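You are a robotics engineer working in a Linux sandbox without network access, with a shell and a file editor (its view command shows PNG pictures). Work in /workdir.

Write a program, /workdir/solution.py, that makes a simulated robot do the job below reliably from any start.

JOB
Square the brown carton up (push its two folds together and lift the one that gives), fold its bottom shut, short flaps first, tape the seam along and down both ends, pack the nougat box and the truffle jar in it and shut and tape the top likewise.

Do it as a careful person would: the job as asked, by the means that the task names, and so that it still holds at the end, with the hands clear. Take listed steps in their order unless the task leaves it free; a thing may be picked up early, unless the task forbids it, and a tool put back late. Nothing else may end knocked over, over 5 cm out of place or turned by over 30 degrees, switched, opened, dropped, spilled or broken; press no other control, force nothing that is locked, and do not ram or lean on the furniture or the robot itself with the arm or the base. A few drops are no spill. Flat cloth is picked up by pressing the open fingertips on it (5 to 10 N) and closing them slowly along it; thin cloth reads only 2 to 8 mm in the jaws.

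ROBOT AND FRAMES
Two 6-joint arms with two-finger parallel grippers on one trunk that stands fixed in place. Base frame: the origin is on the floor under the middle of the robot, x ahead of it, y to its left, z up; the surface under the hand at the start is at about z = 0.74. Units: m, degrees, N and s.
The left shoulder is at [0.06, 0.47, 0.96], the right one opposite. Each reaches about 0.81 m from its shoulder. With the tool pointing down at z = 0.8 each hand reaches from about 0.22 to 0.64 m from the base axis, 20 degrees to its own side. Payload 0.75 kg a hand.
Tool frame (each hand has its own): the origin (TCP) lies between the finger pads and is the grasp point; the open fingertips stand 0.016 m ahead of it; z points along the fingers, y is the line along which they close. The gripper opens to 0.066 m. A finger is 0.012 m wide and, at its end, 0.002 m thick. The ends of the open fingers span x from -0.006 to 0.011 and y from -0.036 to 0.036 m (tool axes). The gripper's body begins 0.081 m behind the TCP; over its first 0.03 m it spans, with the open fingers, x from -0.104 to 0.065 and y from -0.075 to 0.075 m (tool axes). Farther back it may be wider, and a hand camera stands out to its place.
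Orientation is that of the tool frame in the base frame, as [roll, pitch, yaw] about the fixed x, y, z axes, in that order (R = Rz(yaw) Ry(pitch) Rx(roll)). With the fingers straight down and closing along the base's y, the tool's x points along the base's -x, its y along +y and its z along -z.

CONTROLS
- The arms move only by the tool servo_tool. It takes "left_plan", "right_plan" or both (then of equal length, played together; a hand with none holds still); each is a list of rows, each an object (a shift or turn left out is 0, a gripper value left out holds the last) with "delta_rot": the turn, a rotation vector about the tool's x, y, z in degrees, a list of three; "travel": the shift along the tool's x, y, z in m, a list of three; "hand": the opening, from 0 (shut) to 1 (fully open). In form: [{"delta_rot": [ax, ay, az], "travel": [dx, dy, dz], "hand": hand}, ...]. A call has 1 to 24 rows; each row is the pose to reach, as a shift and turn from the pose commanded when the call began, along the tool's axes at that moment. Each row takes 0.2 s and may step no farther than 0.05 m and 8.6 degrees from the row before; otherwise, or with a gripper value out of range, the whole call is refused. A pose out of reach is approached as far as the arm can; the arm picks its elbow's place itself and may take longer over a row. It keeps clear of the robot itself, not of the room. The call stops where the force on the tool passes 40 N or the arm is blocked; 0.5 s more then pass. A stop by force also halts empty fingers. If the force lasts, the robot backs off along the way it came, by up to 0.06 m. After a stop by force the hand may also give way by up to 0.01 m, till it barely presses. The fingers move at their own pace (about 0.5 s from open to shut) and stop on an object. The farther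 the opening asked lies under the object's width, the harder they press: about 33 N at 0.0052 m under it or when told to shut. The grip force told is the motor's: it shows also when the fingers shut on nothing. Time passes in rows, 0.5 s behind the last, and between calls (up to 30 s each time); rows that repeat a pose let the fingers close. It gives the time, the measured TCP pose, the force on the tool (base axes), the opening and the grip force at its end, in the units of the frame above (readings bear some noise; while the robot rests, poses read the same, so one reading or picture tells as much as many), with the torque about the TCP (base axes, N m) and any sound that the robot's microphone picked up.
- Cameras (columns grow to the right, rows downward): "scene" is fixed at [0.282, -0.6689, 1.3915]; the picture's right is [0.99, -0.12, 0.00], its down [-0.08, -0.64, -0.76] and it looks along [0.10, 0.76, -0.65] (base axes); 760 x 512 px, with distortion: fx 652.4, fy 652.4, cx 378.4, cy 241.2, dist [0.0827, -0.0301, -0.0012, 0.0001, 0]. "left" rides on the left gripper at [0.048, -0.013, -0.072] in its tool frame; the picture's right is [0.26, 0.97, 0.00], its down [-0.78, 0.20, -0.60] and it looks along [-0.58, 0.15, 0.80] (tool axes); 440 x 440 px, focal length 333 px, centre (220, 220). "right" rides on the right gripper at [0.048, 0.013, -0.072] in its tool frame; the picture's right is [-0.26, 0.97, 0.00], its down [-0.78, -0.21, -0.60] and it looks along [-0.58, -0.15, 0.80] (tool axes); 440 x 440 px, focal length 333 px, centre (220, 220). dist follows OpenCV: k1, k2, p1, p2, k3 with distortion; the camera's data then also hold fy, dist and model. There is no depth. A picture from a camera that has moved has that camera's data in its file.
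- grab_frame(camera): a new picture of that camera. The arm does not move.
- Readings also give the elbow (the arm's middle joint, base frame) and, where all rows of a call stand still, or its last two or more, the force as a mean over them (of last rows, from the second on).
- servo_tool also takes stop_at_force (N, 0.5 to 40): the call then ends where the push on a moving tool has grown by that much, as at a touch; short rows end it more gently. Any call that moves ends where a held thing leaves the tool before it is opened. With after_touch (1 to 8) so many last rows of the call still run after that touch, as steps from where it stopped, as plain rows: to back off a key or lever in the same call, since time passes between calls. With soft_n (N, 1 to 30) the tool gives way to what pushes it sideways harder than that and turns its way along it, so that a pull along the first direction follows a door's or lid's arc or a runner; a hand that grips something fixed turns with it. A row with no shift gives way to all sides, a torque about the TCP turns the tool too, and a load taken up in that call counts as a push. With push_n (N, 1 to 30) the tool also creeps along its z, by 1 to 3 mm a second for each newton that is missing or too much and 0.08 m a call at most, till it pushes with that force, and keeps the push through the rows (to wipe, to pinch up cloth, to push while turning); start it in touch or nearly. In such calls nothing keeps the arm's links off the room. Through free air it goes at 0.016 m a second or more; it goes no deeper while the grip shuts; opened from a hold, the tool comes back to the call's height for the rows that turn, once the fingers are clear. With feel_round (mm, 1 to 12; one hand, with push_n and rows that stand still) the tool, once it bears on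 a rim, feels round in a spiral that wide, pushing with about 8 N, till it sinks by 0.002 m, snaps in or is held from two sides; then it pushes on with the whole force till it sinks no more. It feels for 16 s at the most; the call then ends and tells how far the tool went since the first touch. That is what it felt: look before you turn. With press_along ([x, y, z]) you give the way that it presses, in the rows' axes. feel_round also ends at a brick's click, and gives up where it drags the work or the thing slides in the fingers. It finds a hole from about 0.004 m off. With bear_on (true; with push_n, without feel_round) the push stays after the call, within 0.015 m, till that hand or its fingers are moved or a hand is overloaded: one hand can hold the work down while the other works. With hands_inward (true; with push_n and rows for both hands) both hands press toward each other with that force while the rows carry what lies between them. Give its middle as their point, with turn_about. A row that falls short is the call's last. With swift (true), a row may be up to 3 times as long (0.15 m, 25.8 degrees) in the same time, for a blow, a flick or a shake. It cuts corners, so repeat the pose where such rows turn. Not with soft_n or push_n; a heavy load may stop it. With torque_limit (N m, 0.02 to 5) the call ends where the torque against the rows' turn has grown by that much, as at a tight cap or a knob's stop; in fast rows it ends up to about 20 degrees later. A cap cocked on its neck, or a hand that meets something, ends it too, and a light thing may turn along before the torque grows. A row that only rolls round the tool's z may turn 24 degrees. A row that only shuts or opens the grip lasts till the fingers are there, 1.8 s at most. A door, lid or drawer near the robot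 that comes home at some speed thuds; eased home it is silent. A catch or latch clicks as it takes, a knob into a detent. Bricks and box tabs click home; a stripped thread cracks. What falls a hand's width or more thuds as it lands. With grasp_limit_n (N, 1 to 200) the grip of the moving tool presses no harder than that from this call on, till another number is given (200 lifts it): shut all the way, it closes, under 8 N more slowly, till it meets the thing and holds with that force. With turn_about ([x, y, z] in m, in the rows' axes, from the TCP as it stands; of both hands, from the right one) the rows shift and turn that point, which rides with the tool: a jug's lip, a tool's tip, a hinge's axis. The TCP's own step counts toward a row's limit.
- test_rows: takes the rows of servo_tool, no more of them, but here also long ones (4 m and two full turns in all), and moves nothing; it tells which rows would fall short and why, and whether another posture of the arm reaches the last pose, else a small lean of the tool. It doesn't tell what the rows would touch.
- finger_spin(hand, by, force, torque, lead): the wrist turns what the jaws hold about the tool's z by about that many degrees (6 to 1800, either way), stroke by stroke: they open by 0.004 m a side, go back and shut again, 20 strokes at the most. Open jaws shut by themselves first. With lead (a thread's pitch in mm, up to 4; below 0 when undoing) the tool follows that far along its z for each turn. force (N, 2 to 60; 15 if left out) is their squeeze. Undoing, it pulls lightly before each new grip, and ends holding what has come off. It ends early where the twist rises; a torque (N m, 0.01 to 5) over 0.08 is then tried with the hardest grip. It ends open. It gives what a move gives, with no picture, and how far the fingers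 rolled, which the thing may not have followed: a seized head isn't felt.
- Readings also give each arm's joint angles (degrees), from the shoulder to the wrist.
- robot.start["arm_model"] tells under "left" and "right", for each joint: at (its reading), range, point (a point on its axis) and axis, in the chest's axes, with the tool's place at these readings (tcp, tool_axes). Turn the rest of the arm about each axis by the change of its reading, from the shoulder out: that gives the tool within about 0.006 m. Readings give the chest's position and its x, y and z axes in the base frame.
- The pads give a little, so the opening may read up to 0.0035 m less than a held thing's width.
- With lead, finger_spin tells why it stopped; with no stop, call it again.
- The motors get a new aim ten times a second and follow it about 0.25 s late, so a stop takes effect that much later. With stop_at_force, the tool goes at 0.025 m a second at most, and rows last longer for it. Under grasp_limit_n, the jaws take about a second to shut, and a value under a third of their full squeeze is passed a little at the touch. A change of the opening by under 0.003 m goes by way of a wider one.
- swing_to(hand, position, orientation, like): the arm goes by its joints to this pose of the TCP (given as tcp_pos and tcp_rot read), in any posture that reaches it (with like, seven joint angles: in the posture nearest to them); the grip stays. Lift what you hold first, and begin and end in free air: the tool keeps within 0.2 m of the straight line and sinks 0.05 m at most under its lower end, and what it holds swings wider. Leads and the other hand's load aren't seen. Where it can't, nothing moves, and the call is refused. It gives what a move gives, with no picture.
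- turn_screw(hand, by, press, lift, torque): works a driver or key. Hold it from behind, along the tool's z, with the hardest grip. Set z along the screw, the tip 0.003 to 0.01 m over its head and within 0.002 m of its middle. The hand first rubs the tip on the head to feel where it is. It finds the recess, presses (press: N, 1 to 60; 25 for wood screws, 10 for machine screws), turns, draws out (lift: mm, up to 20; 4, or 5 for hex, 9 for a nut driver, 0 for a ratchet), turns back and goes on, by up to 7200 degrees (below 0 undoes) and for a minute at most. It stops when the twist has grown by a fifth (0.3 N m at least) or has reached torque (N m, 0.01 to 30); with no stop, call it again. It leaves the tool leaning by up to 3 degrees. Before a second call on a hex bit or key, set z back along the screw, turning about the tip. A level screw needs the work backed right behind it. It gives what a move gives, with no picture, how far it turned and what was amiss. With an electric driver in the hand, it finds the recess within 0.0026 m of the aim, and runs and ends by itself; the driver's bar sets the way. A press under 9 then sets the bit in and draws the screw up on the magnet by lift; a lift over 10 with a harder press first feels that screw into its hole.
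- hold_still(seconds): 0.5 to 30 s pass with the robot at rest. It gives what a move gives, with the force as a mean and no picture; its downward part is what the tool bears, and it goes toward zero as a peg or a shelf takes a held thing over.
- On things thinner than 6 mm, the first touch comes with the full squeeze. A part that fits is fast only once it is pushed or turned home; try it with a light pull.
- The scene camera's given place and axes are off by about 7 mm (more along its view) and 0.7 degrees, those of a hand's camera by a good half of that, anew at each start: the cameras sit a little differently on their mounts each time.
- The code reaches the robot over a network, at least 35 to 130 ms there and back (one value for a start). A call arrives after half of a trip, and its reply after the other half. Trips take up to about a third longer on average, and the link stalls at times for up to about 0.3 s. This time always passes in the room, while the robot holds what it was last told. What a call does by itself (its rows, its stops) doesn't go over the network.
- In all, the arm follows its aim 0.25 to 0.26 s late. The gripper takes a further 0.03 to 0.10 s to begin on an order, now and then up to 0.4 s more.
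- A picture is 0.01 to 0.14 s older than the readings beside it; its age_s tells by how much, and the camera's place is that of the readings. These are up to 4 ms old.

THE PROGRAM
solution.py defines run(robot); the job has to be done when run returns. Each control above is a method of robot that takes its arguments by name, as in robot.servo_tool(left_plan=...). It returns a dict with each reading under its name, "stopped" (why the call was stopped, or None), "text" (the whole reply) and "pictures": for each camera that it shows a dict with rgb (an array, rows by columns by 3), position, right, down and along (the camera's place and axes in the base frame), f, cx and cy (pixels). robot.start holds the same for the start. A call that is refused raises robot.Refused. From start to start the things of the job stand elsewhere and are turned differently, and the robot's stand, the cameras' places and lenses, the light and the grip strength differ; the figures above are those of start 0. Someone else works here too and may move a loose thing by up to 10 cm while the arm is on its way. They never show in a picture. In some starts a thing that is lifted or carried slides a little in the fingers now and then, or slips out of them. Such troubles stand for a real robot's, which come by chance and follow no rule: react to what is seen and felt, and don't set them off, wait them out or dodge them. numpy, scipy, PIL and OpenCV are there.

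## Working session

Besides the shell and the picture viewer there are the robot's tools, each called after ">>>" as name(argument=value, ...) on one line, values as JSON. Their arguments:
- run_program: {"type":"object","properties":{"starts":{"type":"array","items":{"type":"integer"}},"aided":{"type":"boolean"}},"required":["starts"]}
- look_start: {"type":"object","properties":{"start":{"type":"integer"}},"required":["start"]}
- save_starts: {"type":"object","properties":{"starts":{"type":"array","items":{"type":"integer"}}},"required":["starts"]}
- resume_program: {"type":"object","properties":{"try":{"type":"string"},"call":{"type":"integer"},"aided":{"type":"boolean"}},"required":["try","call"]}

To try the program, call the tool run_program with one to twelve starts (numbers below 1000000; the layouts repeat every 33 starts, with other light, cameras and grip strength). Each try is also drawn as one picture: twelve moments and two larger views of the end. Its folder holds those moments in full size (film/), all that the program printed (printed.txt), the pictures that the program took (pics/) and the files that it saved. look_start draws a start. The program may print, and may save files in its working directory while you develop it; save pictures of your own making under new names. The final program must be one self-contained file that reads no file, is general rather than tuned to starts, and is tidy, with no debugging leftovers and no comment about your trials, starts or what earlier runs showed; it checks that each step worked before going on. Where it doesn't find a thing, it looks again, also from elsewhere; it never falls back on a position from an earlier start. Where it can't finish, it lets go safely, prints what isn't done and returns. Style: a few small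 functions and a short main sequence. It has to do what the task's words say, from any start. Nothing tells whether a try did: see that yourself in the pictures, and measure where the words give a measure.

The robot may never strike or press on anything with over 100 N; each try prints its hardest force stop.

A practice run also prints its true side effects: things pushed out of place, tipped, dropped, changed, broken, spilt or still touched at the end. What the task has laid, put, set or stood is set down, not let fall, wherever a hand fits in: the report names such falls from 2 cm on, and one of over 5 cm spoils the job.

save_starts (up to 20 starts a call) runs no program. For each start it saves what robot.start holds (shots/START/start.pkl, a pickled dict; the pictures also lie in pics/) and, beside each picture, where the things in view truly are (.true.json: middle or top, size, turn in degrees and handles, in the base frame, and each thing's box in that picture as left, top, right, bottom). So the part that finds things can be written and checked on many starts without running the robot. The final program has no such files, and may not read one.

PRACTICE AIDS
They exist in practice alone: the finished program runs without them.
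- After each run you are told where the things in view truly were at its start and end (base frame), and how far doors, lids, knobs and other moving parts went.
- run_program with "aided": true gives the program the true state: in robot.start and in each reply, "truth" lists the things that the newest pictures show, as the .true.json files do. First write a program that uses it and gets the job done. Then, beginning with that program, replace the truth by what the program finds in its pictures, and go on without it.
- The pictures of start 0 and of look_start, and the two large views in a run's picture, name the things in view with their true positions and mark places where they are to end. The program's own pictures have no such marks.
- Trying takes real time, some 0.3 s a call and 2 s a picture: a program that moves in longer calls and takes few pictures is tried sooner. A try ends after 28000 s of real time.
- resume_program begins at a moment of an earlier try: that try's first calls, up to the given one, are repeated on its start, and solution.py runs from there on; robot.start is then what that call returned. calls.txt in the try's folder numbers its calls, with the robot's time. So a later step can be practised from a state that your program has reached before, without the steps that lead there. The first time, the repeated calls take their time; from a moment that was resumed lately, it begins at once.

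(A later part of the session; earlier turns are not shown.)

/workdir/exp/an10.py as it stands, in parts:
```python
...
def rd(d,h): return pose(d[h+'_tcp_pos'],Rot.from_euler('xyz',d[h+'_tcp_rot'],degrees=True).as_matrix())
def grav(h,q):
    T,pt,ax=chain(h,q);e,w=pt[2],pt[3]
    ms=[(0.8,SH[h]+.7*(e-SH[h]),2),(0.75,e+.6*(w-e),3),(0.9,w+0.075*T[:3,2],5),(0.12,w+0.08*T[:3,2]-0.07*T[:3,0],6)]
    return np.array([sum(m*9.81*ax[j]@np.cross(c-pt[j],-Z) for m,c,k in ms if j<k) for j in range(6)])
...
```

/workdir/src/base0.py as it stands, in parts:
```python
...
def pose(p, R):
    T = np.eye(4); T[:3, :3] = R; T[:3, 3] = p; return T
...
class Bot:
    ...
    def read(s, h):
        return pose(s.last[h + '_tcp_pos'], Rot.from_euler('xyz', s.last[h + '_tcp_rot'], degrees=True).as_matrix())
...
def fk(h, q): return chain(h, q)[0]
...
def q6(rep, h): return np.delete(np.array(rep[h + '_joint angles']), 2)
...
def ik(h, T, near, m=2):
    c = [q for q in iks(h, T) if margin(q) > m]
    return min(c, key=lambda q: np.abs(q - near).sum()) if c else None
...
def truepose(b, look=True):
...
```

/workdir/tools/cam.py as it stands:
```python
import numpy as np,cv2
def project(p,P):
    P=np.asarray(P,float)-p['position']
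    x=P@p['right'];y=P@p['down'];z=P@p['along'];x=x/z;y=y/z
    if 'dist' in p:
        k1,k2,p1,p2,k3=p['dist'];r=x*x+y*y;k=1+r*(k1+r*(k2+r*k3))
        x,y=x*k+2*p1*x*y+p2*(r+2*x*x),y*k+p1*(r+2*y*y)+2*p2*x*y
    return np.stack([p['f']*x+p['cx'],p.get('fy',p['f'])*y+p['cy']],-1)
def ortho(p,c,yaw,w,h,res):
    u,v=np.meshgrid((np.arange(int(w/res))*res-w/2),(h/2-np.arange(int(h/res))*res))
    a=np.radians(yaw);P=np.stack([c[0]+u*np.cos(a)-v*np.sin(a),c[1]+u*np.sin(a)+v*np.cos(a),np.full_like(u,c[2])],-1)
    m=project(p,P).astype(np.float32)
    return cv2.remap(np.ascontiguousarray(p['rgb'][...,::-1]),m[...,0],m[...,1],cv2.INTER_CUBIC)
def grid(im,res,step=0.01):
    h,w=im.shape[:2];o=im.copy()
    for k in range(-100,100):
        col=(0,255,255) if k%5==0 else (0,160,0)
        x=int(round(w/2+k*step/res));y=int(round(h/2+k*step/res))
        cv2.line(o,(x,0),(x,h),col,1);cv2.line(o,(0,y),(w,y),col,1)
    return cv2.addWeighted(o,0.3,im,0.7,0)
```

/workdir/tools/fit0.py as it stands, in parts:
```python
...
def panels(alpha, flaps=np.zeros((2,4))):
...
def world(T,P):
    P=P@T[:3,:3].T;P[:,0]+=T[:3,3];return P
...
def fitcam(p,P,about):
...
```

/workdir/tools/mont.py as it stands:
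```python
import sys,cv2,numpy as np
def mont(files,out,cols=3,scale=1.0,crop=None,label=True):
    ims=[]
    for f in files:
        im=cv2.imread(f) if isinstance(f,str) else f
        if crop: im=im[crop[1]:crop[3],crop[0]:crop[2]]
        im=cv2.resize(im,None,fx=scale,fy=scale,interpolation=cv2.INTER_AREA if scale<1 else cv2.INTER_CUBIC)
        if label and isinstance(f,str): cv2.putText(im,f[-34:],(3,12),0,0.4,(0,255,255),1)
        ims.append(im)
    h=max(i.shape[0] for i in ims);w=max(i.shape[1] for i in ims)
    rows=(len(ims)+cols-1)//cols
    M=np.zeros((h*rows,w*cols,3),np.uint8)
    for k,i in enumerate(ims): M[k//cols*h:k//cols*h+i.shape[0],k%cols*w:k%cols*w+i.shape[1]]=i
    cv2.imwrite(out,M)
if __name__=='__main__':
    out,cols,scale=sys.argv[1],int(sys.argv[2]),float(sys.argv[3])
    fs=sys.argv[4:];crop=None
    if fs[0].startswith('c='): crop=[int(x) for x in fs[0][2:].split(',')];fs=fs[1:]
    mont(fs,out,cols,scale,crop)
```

View /workdir/view/a.jpg

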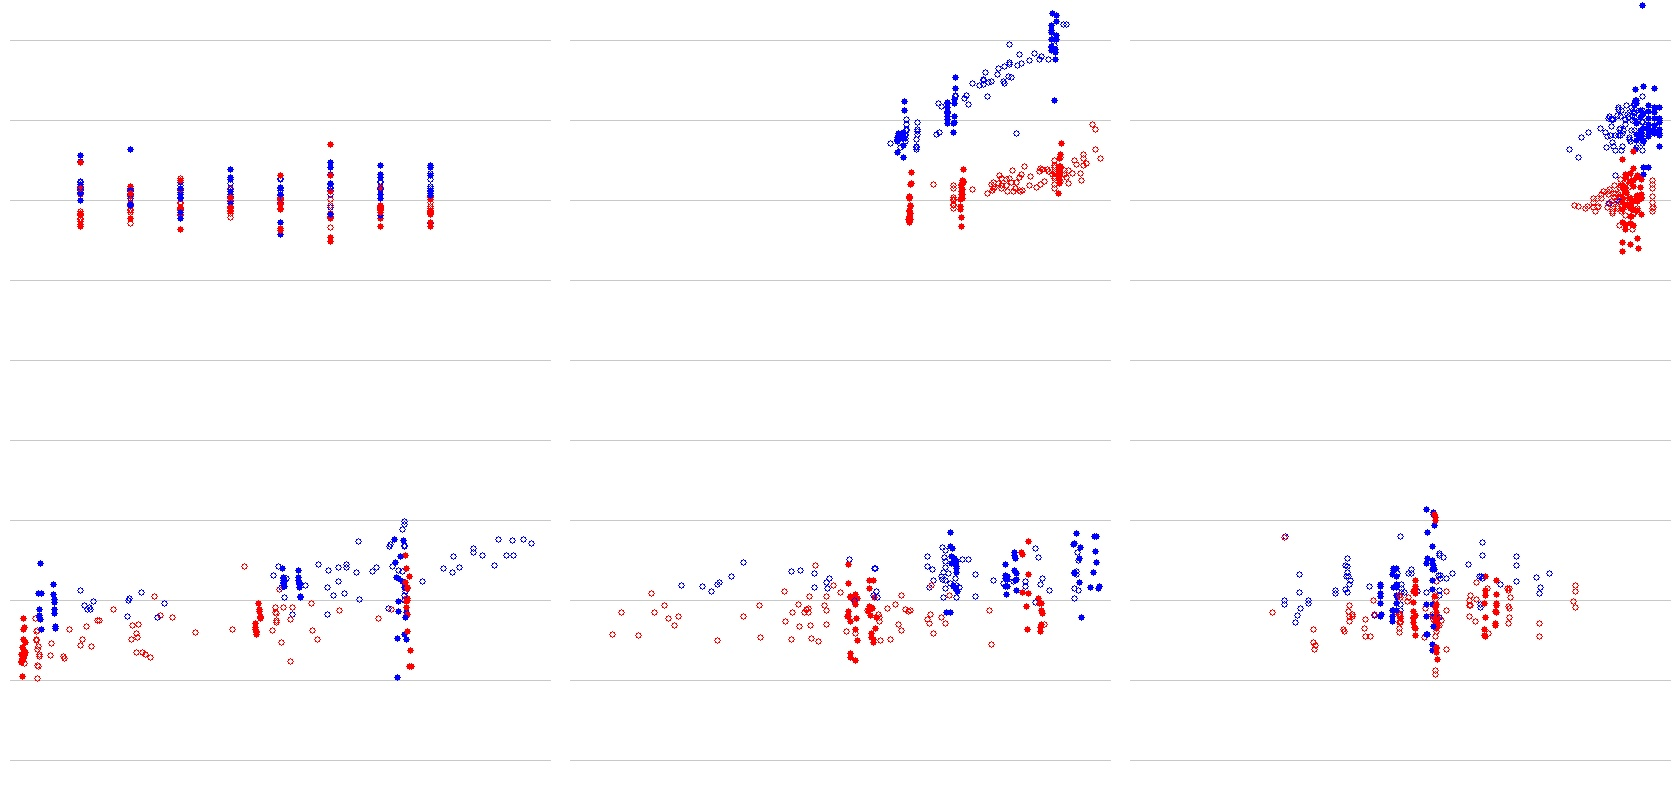

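```bash
cd /workdir && cat >> exp/an10.py <<'E'
S=np.array([0,.131,.102,.6,.36,2.5]);F0=np.array([.1,.278,.047,.2,.2,.19]);F1=np.array([0,.06,.092,0,0,0])
for k,run in enumerate(sys.argv[1:]):
  L=[l for l in pickle.load(open(run+'/log.pkl','rb')) if 'left_tcp_pos' in l]
  for hi,h in enumerate(('left','right')):
    E={'swing':[],'move':[]}
    for p,l in zip(L[2:],L[3:]):
        if np.allclose(p['cmd'][h],l['cmd'][h]):continue
        q=ik(h,rd(l,h),q6(l,h),-5);qc=ik(h,l['cmd'][h],q,-5);qp=ik(h,p['cmd'][h],q6(p,h),-5);g=grav(h,q);qm=ik(h,rd(p,h),q6(p,h),-5)
        w=F0+F1*abs(g);qq=np.clip(qm,qc+S*g-w,qc+S*g+w);T=fk(h,qq)
        E[l['kind']].append(np.r_[(rd(l,h)-T)[:3,3]*1000,Rot.from_matrix(rd(l,h)[:3,:3]@T[:3,:3].T).as_rotvec(degrees=True)])
    print(run[-7:],h[0],np.std(E['swing'],0),np.std(E['move'],0))
    if k==0 and hi: print(np.array(E['move'])[:22])
E
python3 exp/an10.py runs/049_* | tail -31
cat > exp/an1.py <<'E'
exec(open('/workdir/tools/fit0.py').read())
for run in sys.argv[1:]:
  L=pickle.load(open(run+'/log.pkl','rb'))
  class B: log=[L[0]]
  T,a=truepose(B,False);P=world(T,panels(2.4));out=[]
  for l in L:
    if l['kind']!='grab': last=l;continue
    h,p=list(l['pictures'].items())[0]
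    about=p['position'] if h=='scene' else np.array(last[h+'_tcp_pos'])
    try:x,res,n,obs,sd=fitcam(p,P,about)
    except Exception as e: print('fail');continue
    if h=='scene': print(np.degrees(x[:3]),x[3:]*1000,res,n);continue
    if res>.4: print('bad',h,res);continue
    out.append(dict(h=h,q=q6(last,h),x=x,obs=obs,p={k:v for k,v in p.items() if k!='rgb'},last=last,sd=sd))
  for h in ('left','right'):print(h,np.array([np.degrees(np.linalg.norm(f['x'][:3])) for f in out if f['h']==h]),np.array([1000*np.linalg.norm(f['x'][3:]) for f in out if f['h']==h]).round())
  pickle.dump(out,open(run+'/fits.pkl','wb'))
E
python3 exp/an1.py runs/049_*; python3 exp/an2.py runs/049_*
```

```text
5 [2.556, 0.18, 0.282] res 0.31 gmax 0.07 fric by arm [-0.02 -0.01 -0.02  0.02 -0.05  0.10 -0.03  0.02]
_start0 l [ 0.84  1.07  1.25  0.21  0.13  0.14] [ 0.56  0.74  0.86  0.14  0.15  0.19]
_start0 r [ 0.51  0.54  0.54  0.14  0.17  0.17] [ 0.53  0.65  0.97  0.15  0.17  0.17]
[[-0.53  0.23 -1.09 -0.05  0.24  0.02]
 [-0.33 -0.95 -0.38 -0.16  0.05 -0.19]
 [-0.12 -0.64 -0.25 -0.05  0.01 -0.13]
 [ 1.28 -0.27  0.43  0.01 -0.22  0.27]
 [ 0.30 -0.37 -0.79 -0.24  0.16  0.37]
 [-0.05  0.08  0.42  0.00  0.06  0.33]
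 [ 0.29 -0.79 -0.18 -0.08  0.20  0.20]
 [ 0.28  0.04 -0.15  0.06 -0.13  0.17]
 [-0.03  0.67  0.11  0.14  0.12  0.15]
 [ 0.04  0.27 -0.70  0.02  0.07  0.32]
 [ 0.38 -0.26  0.63  0.14 -0.23  0.09]
 [ 0.78 -0.60 -1.61  0.02  0.11 -0.03]
 [ 0.33 -0.71 -1.03  0.05 -0.01 -0.03]
 [ 0.76 -0.27 -0.75  0.10 -0.04 -0.04]
 [ 0.67 -0.28 -1.09  0.16  0.12 -0.16]
 [ 0.16  0.06 -0.85 -0.06  0.32 -0.16]
 [ 0.41  1.06  0.55 -0.15 -0.21 -0.12]
 [-0.01  1.95  0.07 -0.07  0.08 -0.01]
 [-0.01 -0.08  0.22 -0.04  0.08 -0.07]
 [-0.24 -0.44 -1.18 -0.21 -0.02 -0.00]
 [-0.38 -0.29 -0.31 -0.09  0.17  0.08]
 [-0.03 -0.40 -0.20  0.15 -0.03  0.10]]
start13 l [ 0.88  0.67  0.75  0.15  0.15  0.15] [ 0.61  0.85  0.83  0.19  0.14  0.15]
start13 r [ 0.81  0.34  0.65  0.14  0.19  0.16] [ 0.69  0.61  1.19  0.14  0.19  0.14]
start31 l [ 0.47  0.30  0.43  0.13  0.15  0.16] [ 0.64  0.87  1.17  0.16  0.18  0.16]
start31 r [ 0.60  0.50  0.55  0.16  0.19  0.15] [ 0.67  0.94  1.26  0.14  0.20  0.13]
_start5 l [ 0.63  0.68  0.39  0.14  0.13  0.13] [ 0.72  0.88  1.01  0.13  0.15  0.15]
_start5 r [ 0.54  0.62  1.67  0.18  0.24  0.15] [ 0.69  0.87  1.16  0.15  0.17  0.23]
[-0.03  0.24  0.63] [10.83  8.8  -6.69] 0.06844201052180385 59
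left [0.74 0.58 0.74 0.66 0.56 0.56 0.36 1.1  0.4  0.81 0.44 0.77 1.19 1.22] [9. 7. 7. 7. 6. 8. 5. 9. 9. 9. 7. 7. 8. 8.]
right [3.46 3.91 3.92 3.91 3.28 3.16 3.62 3.49 3.13 3.13 3.   3.25 3.7  3.87] [10. 11. 12. 14. 11. 14.  6.  6. 15.  8.  5. 10.  9.  9.]
[-0.84  0.43 -0.48] [-9.52  8.43 -2.8 ] 0.19886998030937014 159
left [6.77 6.61 7.34 7.66 7.31 6.54 6.69 6.41 7.12 6.78 6.17 6.7  7.28 7.43] [4. 4. 3. 4. 2. 3. 6. 7. 3. 6. 4. 5. 3. 4.]
right [1.53 1.65 1.07 0.91 0.44 0.51 0.92 1.14 0.63 0.47 0.52 0.89 0.69 0.51] [ 9. 10. 10.  9. 10. 11. 10.  8. 11.  9. 11. 10.  9. 11.]
[1.46 0.4  0.46] [  6.79  -5.25 -11.15] 0.1298342610505751 83
left [3.26 2.95 2.35 3.32 3.35 3.21 2.91 3.01 2.33 3.18 2.36 2.93 3.14 2.76] [3. 4. 4. 1. 4. 5. 4. 3. 4. 4. 4. 3. 4. 5.]
right [1.83 0.68 1.37 1.82 1.26 1.56 1.2  1.84 1.62 1.24 1.49 1.37 1.77 0.87] [11.  5. 10.  8. 10.  7.  6.  8.  8.  6.  8.  6. 11.  6.]
[ 0.21 -0.73  0.  ] [-8.04 -5.63 12.67] 0.12449923007780853 80
left [7.16 8.19 6.88 7.29 6.4  7.48 7.33 7.05 7.09 8.25 6.63 7.21 7.13 6.32] [13. 26. 15. 23. 13. 19. 14. 13. 11. 32. 20. 25. 17. 13.]
right [2.98 3.37 3.78 3.46 3.61 3.76 3.49 4.39 4.02 4.69 3.18 3.04 3.81 4.09] [10. 11. 14. 12. 11. 10. 14. 10. 12. 11.  9. 15. 12. 14.]
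left off 0.28 [0.23 0.14 0.1 ] [0.59 1.21 0.58]
   mount [ 0.1   0.07 18.27  2.41 21.92  0.75] off [-0.34 -0.01  0.18  0.32 -0.08 17.49] 
   flex [0. 0. 0. 0. 0. 0.] lash [0. 0. 0. 0. 0. 0.] f [0.75]
left +flex 0.23 [0.2  0.17 0.09] [0.76 1.01 0.64]
left +lash 0.25 [0.24 0.18 0.09] [0.67 1.17 0.58]
left both 0.22 [0.19 0.16 0.11] [0.83 0.97 0.67]
   mount [ 0.11  0.02 28.74  5.47 30.73 -0.86] off [-0.34  0.19  0.13  0.24  0.01 27.95] 
   flex [-0.   -0.02 -0.08 -0.42 -0.32  7.2 ] lash [-0.    0.19  0.13  0.04  0.07 -0.45] f [1.06]
right off 0.35 [0.38 0.33 0.19] [1.85 2.65 0.9 ]
   mount [ -0.51   0.15 -33.98  12.73 -29.12  -5.54] off [ 0.6   0.31 -0.24  0.63 -2.11 36.57] 
   flex [0. 0. 0. 0. 0. 0.] lash [0. 0. 0. 0. 0. 0.] f [-0.17]
right +flex 0.29 [0.37 0.27 0.19] [1.63 2.64 0.92]
right +lash 0.35 [0.37 0.35 0.2 ] [1.92 2.68 0.91]
right both 0.29 [0.37 0.27 0.19] [1.61 2.64 0.91]
   mount [ -0.57   0.27 -15.5    7.88 -13.65  -4.65] off [ 0.63 -0.31  0.09  0.6  -2.23 18.13] 
   flex [ 0.    0.06 -0.    0.15  0.17  1.74] lash [ 0.   -0.31  0.09  0.03  0.01 -0.11] f [0.06]
left off 0.22 [0.2  0.23 0.17] [1.21 1.06 0.79]
   mount [ 0.32  0.05 25.18  4.28 19.4  -1.63] off [ 0.66  0.04 -0.13 -2.08 -0.02 19.96] 
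   flex [0. 0. 0. 0. 0. 0.] lash [0. 0. 0. 0. 0. 0.] f [0.42]
left +flex 0.22 [0.19 0.22 0.16] [1.12 1.01 0.72]
left +lash 0.22 [0.2  0.23 0.16] [1.21 1.06 0.79]
left both 0.21 [0.19 0.21 0.15] [1.16 1.   0.7 ]
   mount [ 0.28 -0.   17.53  2.71 12.72 -2.53] off [ 0.68  0.27  0.16 -2.11  0.08 12.32] 
   flex [-0.   -0.01 -0.19 -0.54 -0.05 -4.52] lash [-0.    0.27  0.16  0.1   0.02  0.23] f [0.09]
right off 0.38 [0.39 0.22 0.11] [1.32 2.66 0.77]
   mount [ -0.22  -0.39 -29.32  11.24 -26.97  -9.4 ] off [ 0.33  0.49 -0.59 -0.43  0.79 29.27] 
   flex [0. 0. 0. 0. 0. 0.] lash [0. 0. 0. 0. 0. 0.] f [0.53]
right +flex 0.27 [0.28 0.14 0.1 ] [0.81 1.9  0.64]
right +lash 0.29 [0.33 0.19 0.11] [1.14 2.24 0.67]
right both 0.27 [0.28 0.15 0.11] [0.91 1.99 0.64]
   mount [ -0.19  -0.35 -31.54  10.89 -28.89  -7.25] off [ 0.31  0.1  -0.24 -0.42  0.79 31.47] 
   flex [ 0.   -0.01  0.02  0.35 -0.01  7.8 ] lash [-0.    0.1  -0.24  0.02  0.02 -0.54] f [0.27]
left off 0.27 [0.09 0.16 0.12] [0.95 0.61 0.5 ]
   mount [  0.14   0.16 -14.04  -4.01 -11.02   0.3 ] off [  0.15  -0.03   0.01  -1.11   0.35 -16.29] 
   flex [0. 0. 0. 0. 0. 0.] lash [0. 0. 0. 0. 0. 0.] f [0.09]
left +flex 0.25 [0.09 0.17 0.1 ] [0.98 0.63 0.38]
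left +lash 0.25 [0.1  0.17 0.11] [1.03 0.56 0.49]
left both 0.23 [0.1  0.16 0.11] [1.04 0.56 0.39]
   mount [  0.14   0.12 -18.02  -4.57 -14.21  -0.1 ] off [  0.16   0.08   0.    -1.09   0.37 -20.26] 
   flex [-0.   -0.02 -0.02  0.14 -0.19 -2.81] lash [-0.    0.08  0.   -0.09  0.07  0.09] f [0.17]
right off 0.32 [0.19 0.14 0.09] [1.07 0.77 1.06]
   mount [-0.   -0.17 -3.44 -2.73 -1.59  2.77] off [ 0.13  0.28 -0.46 -1.16  1.08  3.19] 
   flex [0. 0. 0. 0. 0. 0.] lash [0. 0. 0. 0. 0. 0.] f [0.69]
right +flex 0.26 [0.22 0.11 0.09] [0.84 0.78 0.86]
right +lash 0.27 [0.21 0.12 0.1 ] [0.91 0.69 0.95]
right both 0.24 [0.22 0.11 0.09] [0.82 0.79 0.86]
   mount [-0.   -0.08  5.24 -6.53  5.5   5.33] off [ 0.12  0.14 -0.17 -1.16  1.11 -5.48] 
   flex [-0.   -0.02 -0.01  0.16  0.29  6.71] lash [ 0.    0.14 -0.17  0.07 -0.03 -0.29] f [-0.]
left off 0.48 [0.17 0.14 0.13] [1.05 1.17 0.99]
   mount [-0.18  0.35 -1.94 -1.87  1.98  2.66] off [ 2.21  0.71 -0.73 -6.41  0.01 -0.61] 
   flex [0. 0. 0. 0. 0. 0.] lash [0. 0. 0. 0. 0. 0.] f [0.55]
left +flex 0.33 [0.22 0.23 0.11] [1.18 1.25 1.05]
left +lash 0.42 [0.15 0.17 0.11] [0.98 0.88 1.07]
left both 0.33 [0.24 0.25 0.11] [1.3  1.39 1.07]
   mount [-0.2   0.4  -4.14 -3.49 -0.03  2.2 ] off [ 2.22  0.7  -0.28 -6.43  0.17 -2.73] 
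   flex [  0.    -0.05  -0.11  -0.02   0.29 -22.95] lash [-0.    0.7  -0.28 -0.03 -0.13  1.47] f [0.07]
right off 0.35 [0.19 0.27 0.1 ] [1.26 1.08 1.  ]
   mount [ -0.14  -0.44 -32.7    0.64 -25.31  -0.32] off [ 0.03  0.23 -0.05  1.17 -0.98 29.21] 
   flex [0. 0. 0. 0. 0. 0.] lash [0. 0. 0. 0. 0. 0.] f [-0.08]
right +flex 0.28 [0.13 0.18 0.08] [0.99 1.02 1.04]
right +lash 0.34 [0.17 0.27 0.1 ] [1.3  1.01 0.99]
right both 0.26 [0.13 0.18 0.06] [0.94 0.95 1.01]
   mount [ -0.22  -0.25 -24.09  -2.09 -18.43  -0.08] off [ 0.03 -0.28  0.21  1.17 -1.06 20.54] 
   flex [-0.    0.04 -0.03  0.1   0.41 14.91] lash [-0.   -0.28  0.21  0.06 -0.03 -0.86] f [0.36]
```

```bash
cd /workdir && cat > exp/an11.py <<'E'
exec(open('/workdir/src/base0.py').read())
import sys,glob
np.set_printoptions(precision=3,suppress=True,linewidth=200,floatmode='fixed',sign=' ')
def rd(d,h): return pose(d[h+'_tcp_pos'],Rot.from_euler('xyz',d[h+'_tcp_rot'],degrees=True).as_matrix())
def mt(l,h,p):
    M=np.linalg.inv(rd(l,h))@pose(p['position'],np.column_stack([p['right'],p['down'],p['along']]));return np.r_[M[:3,3]*1000,Rot.from_matrix(M[:3,:3]).as_rotvec(degrees=True)]
for run in sys.argv[1:3]:
  F=pickle.load(open(run+'/fits.pkl','rb'))
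  for h in('left','right'):
    M=np.array([mt(f['last'],h,f['p']) for f in F if f['h']==h]);print(h,M.mean(0),M.std(0))
print(F[0]['p'])
S=[pickle.load(open(f'shots/{i}/start.pkl','rb')) for i in range(36)]
for h in('left','right'):
    M=np.array([mt(s,h,s['pictures'][h]) for s in S]);print(h,M.mean(0),M.std(0),set((s['pictures'][h]['f'],'dist' in s['pictures'][h]) for s in S))
    M=np.array([s[h+'_tcp_pos'] for s in S]);print(M.min(0),M.max(0));M=np.array([q6(s,h) for s in S]);print(M.min(0),M.max(0))
M=np.array([s['chest position'] for s in S]);print(M.min(0),M.max(0))
M=np.array([np.r_[s['pictures']['scene']['position'],s['pictures']['scene']['along'],s['pictures']['scene']['f']] for s in S]);print(M.min(0),M.max(0))
E
python3 exp/an11.py runs/049_*; python3 tools/mont.py view/a.jpg 6 0.42 $(for i in 0 1 2 3 5 6 7 10 13 15 16 17 19 20 22 23 24 29; do echo shots/$i/pics/*scene.png; done)
```

```text
left [ 48.644 -13.080 -73.312 -31.144 -23.956  72.412] [ 0.744  0.814  0.406  0.111  0.062  0.120]
right [ 48.340  12.907 -72.911 -25.673 -33.387 100.784] [ 0.507  0.566  0.280  0.122  0.091  0.094]
left [ 48.523 -12.863 -72.980 -31.145 -23.970  72.431] [ 0.591  0.814  0.309  0.040  0.054  0.064]
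right [ 48.407  12.787 -72.583 -25.664 -33.348 100.800] [ 0.518  0.381  0.281  0.061  0.057  0.039]
{'position': array([ 0.322,  0.038,  0.993]), 'right': array([ 0.971, -0.077,  0.226]), 'down': array([-0.211, -0.720,  0.661]), 'along': array([ 0.112, -0.689, -0.716]), 'f': 332.7, 'cx': 220.0, 'cy': 220.0, 'age_s': 0.035}
left [ 48.563 -12.778 -72.655 -31.173 -23.966  72.423] [ 0.966  1.073  0.181  0.061  0.063  0.058] {(332.7, False)}
[ 0.274  0.052  0.986] [ 0.411  0.450  1.091]
[ 3.400 -9.400 53.500 -0.100 78.900  3.400] [  61.300   32.700  107.400    0.100  105.000   61.100]
right [ 48.274  12.780 -72.690 -25.679 -33.356 100.791] [ 0.605  0.595  0.211  0.075  0.066  0.065] {(332.7, False)}
[ 0.273 -0.752  0.956] [ 0.438  0.017  1.091]
[-51.200   2.600  11.700  -0.100  77.100 -51.100] [  61.000   59.700  101.300    0.200  110.300   60.600]
[-0.000 -0.000  0.960] [ 0.000  0.000  0.960]
[ -0.504  -0.907   1.320  -0.060  -0.791  -0.967 502.000] [  0.440   1.022   2.028   0.649   0.792  -0.558 710.400]
```

View /workdir/view/a.jpg

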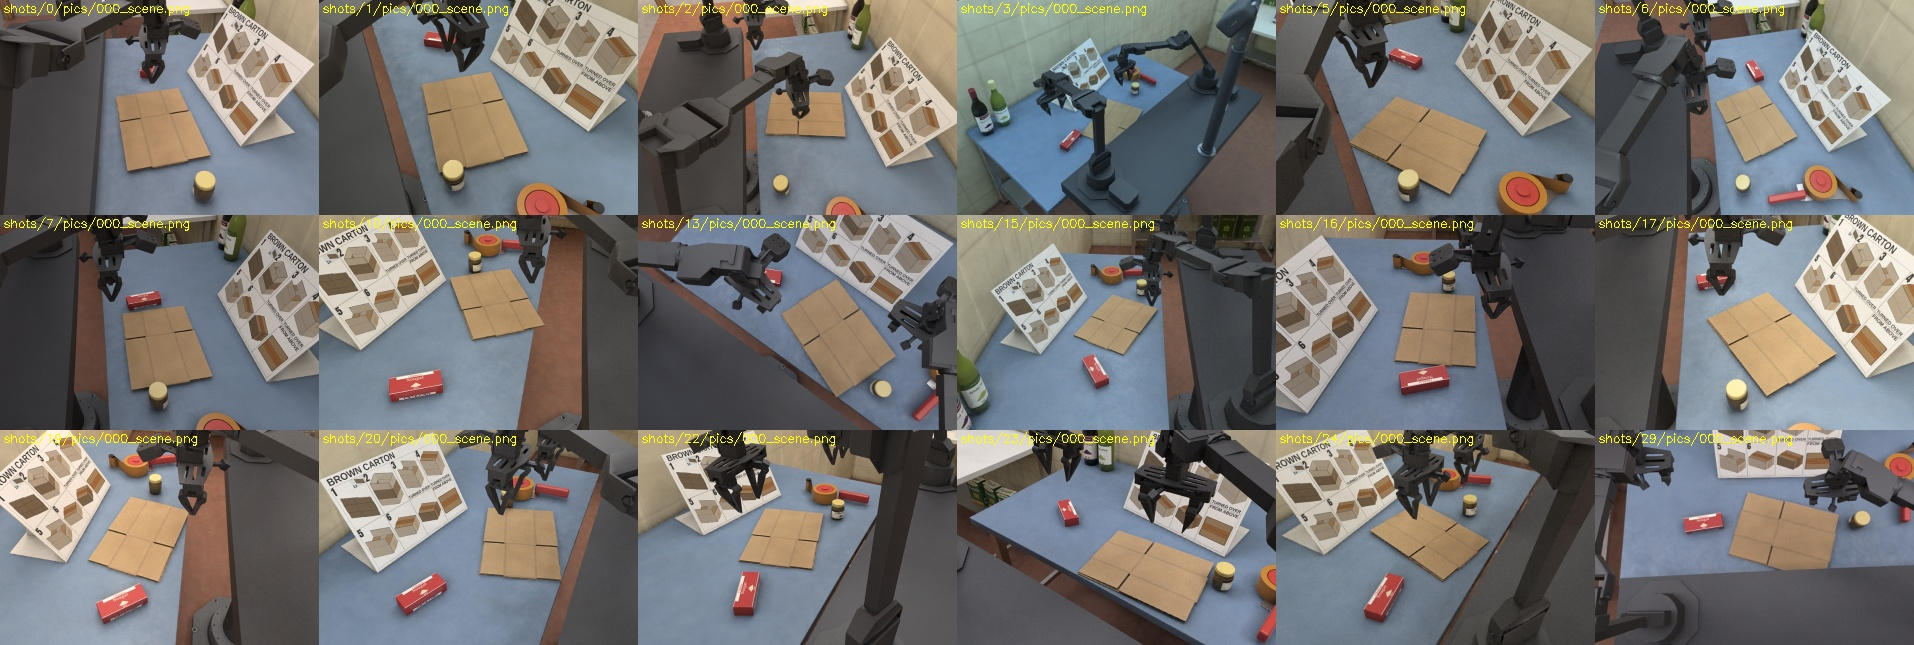

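```bash
cd /workdir && python3 tools/mont.py view/a.jpg 12 0.36 $(for i in $(seq 0 35); do echo shots/$i/pics/*left.png shots/$i/pics/*right.png; done)
```

```text
(no output)
```

View /workdir/view/a.jpg

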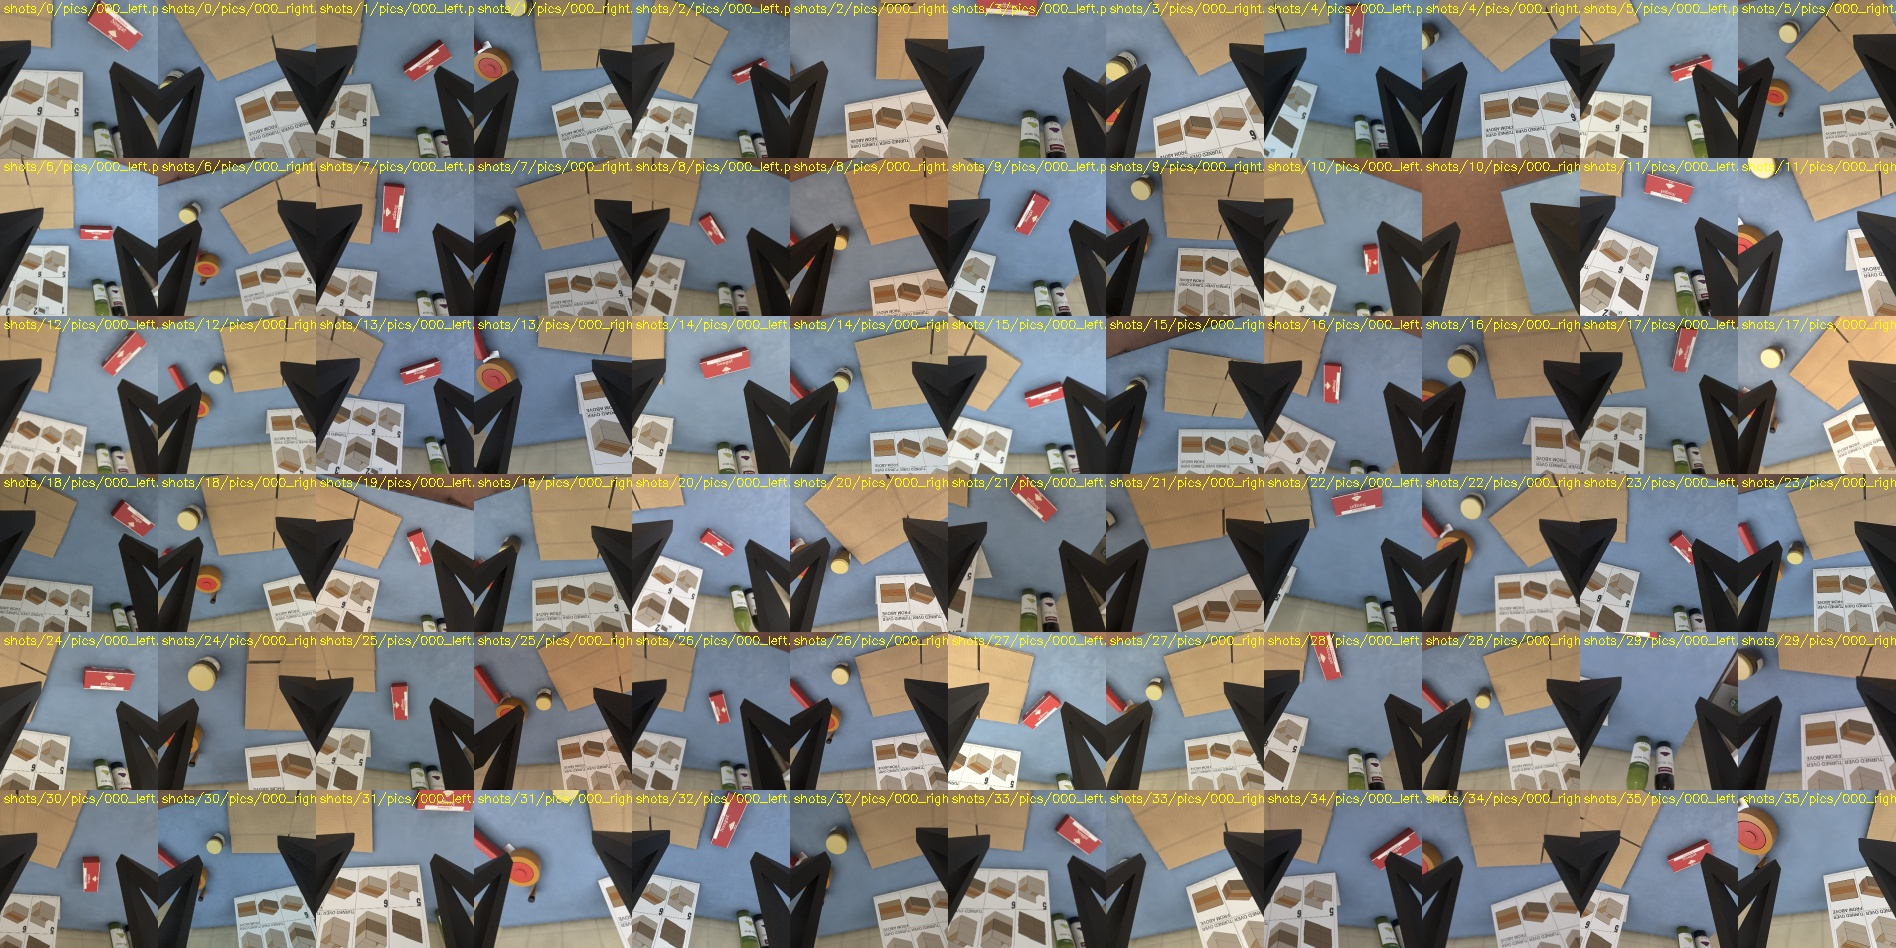

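```bash
cd /workdir && cat > exp/an12.py <<'E'
import numpy as np,cv2,pickle,glob
np.set_printoptions(precision=2,suppress=True,linewidth=200)
def table(rgb):
    im=np.log(cv2.GaussianBlur(rgb,(0,0),1.5).reshape(-1,3)+4.);im=im[im.mean(1)>np.percentile(im.mean(1),75)-.55];w=im[:,0]-im[:,2]
    return np.median(im[w<np.percentile(w,10)+.15],0)
for r in sorted(glob.glob('runs/049*/log.pkl'))[:3]:
    L=pickle.load(open(r,'rb'))
    for h in('left','right'):
        T=np.array([table(l['pictures'][h]['rgb']) for l in L if h in l['pictures']]);print(h,T[:,1].mean().round(2),T[:,1].std().round(2),T[:,0]-T[:,2])
H=np.zeros((700,1100));C=np.zeros((700,1100,3));H2=np.zeros((500,1100));C2=np.zeros((500,1100,3))
for i in range(36):
    s=pickle.load(open(f'shots/{i}/start.pkl','rb'))
    for h in('left','right'):
        rgb=s['pictures'][h]['rgb'];t=table(rgb);im=np.log(cv2.GaussianBlur(rgb,(0,0),1.)+4.)-t
        g=cv2.morphologyEx(im.astype('f4'),cv2.MORPH_GRADIENT,np.ones((3,3))).max(2)<.12
        v=im[g];c=rgb[g];x=((v[:,0]-v[:,1])*500+200).astype(int).clip(0,1099);y=(600-(v[:,1]-v[:,2])*400).astype(int).clip(0,699);k=v.max(1)>-.3
        np.add.at(H,(y[k],x[k]),1);np.add.at(C,(y[k],x[k]),c[k])
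        x=((v[:,0]-v[:,2])*400+200).astype(int).clip(0,1099);y=(150-v[:,0]*120).astype(int).clip(0,499);np.add.at(H2,(y,x),1);np.add.at(C2,(y,x),c)
o=[]
for h,c,sx,y0,sy in((H,C,500,600,400),(H2,C2,400,150,120)):
    a=np.clip(np.log1p(h)/3.5,0,1)[...,None];im=np.uint8(255*(1-a)+a*c/np.maximum(h,1)[...,None])[...,::-1].copy()
    for k in np.arange(-3,3,.25):
        cv2.line(im,(int(200+k*sx),0),(int(200+k*sx),700),(200,200,200) if k else (0,0,0));cv2.line(im,(0,int(y0-k*sy)),(1100,int(y0-k*sy)),(200,200,200) if k else (0,0,0))
    o.append(im)
cv2.imwrite('view/a.jpg',np.vstack(o))
E
python3 exp/an12.py
```

```text
left 4.96 0.06 [-0.26 -0.27 -0.27 -0.28 -0.27 -0.26 -0.29 -0.27 -0.26 -0.26 -0.26 -0.28 -0.26 -0.25]
right 4.87 0.06 [-0.32 -0.31 -0.32 -0.31 -0.31 -0.33 -0.32 -0.33 -0.33 -0.34 -0.32 -0.33 -0.31 -0.31]
left 4.86 0.05 [-0.35 -0.35 -0.34 -0.35 -0.33 -0.34 -0.34 -0.35 -0.34 -0.33 -0.34 -0.36 -0.34 -0.34]
right 4.89 0.06 [-0.34 -0.35 -0.35 -0.35 -0.36 -0.36 -0.35 -0.35 -0.37 -0.36 -0.37 -0.36 -0.37 -0.35]
left 4.97 0.06 [-0.2  -0.21 -0.22 -0.2  -0.22 -0.22 -0.2  -0.2  -0.22 -0.2  -0.21 -0.2  -0.21 -0.21]
right 5.02 0.06 [-0.27 -0.26 -0.27 -0.27 -0.27 -0.25 -0.28 -0.28 -0.29 -0.28 -0.29 -0.28 -0.27 -0.27]
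```

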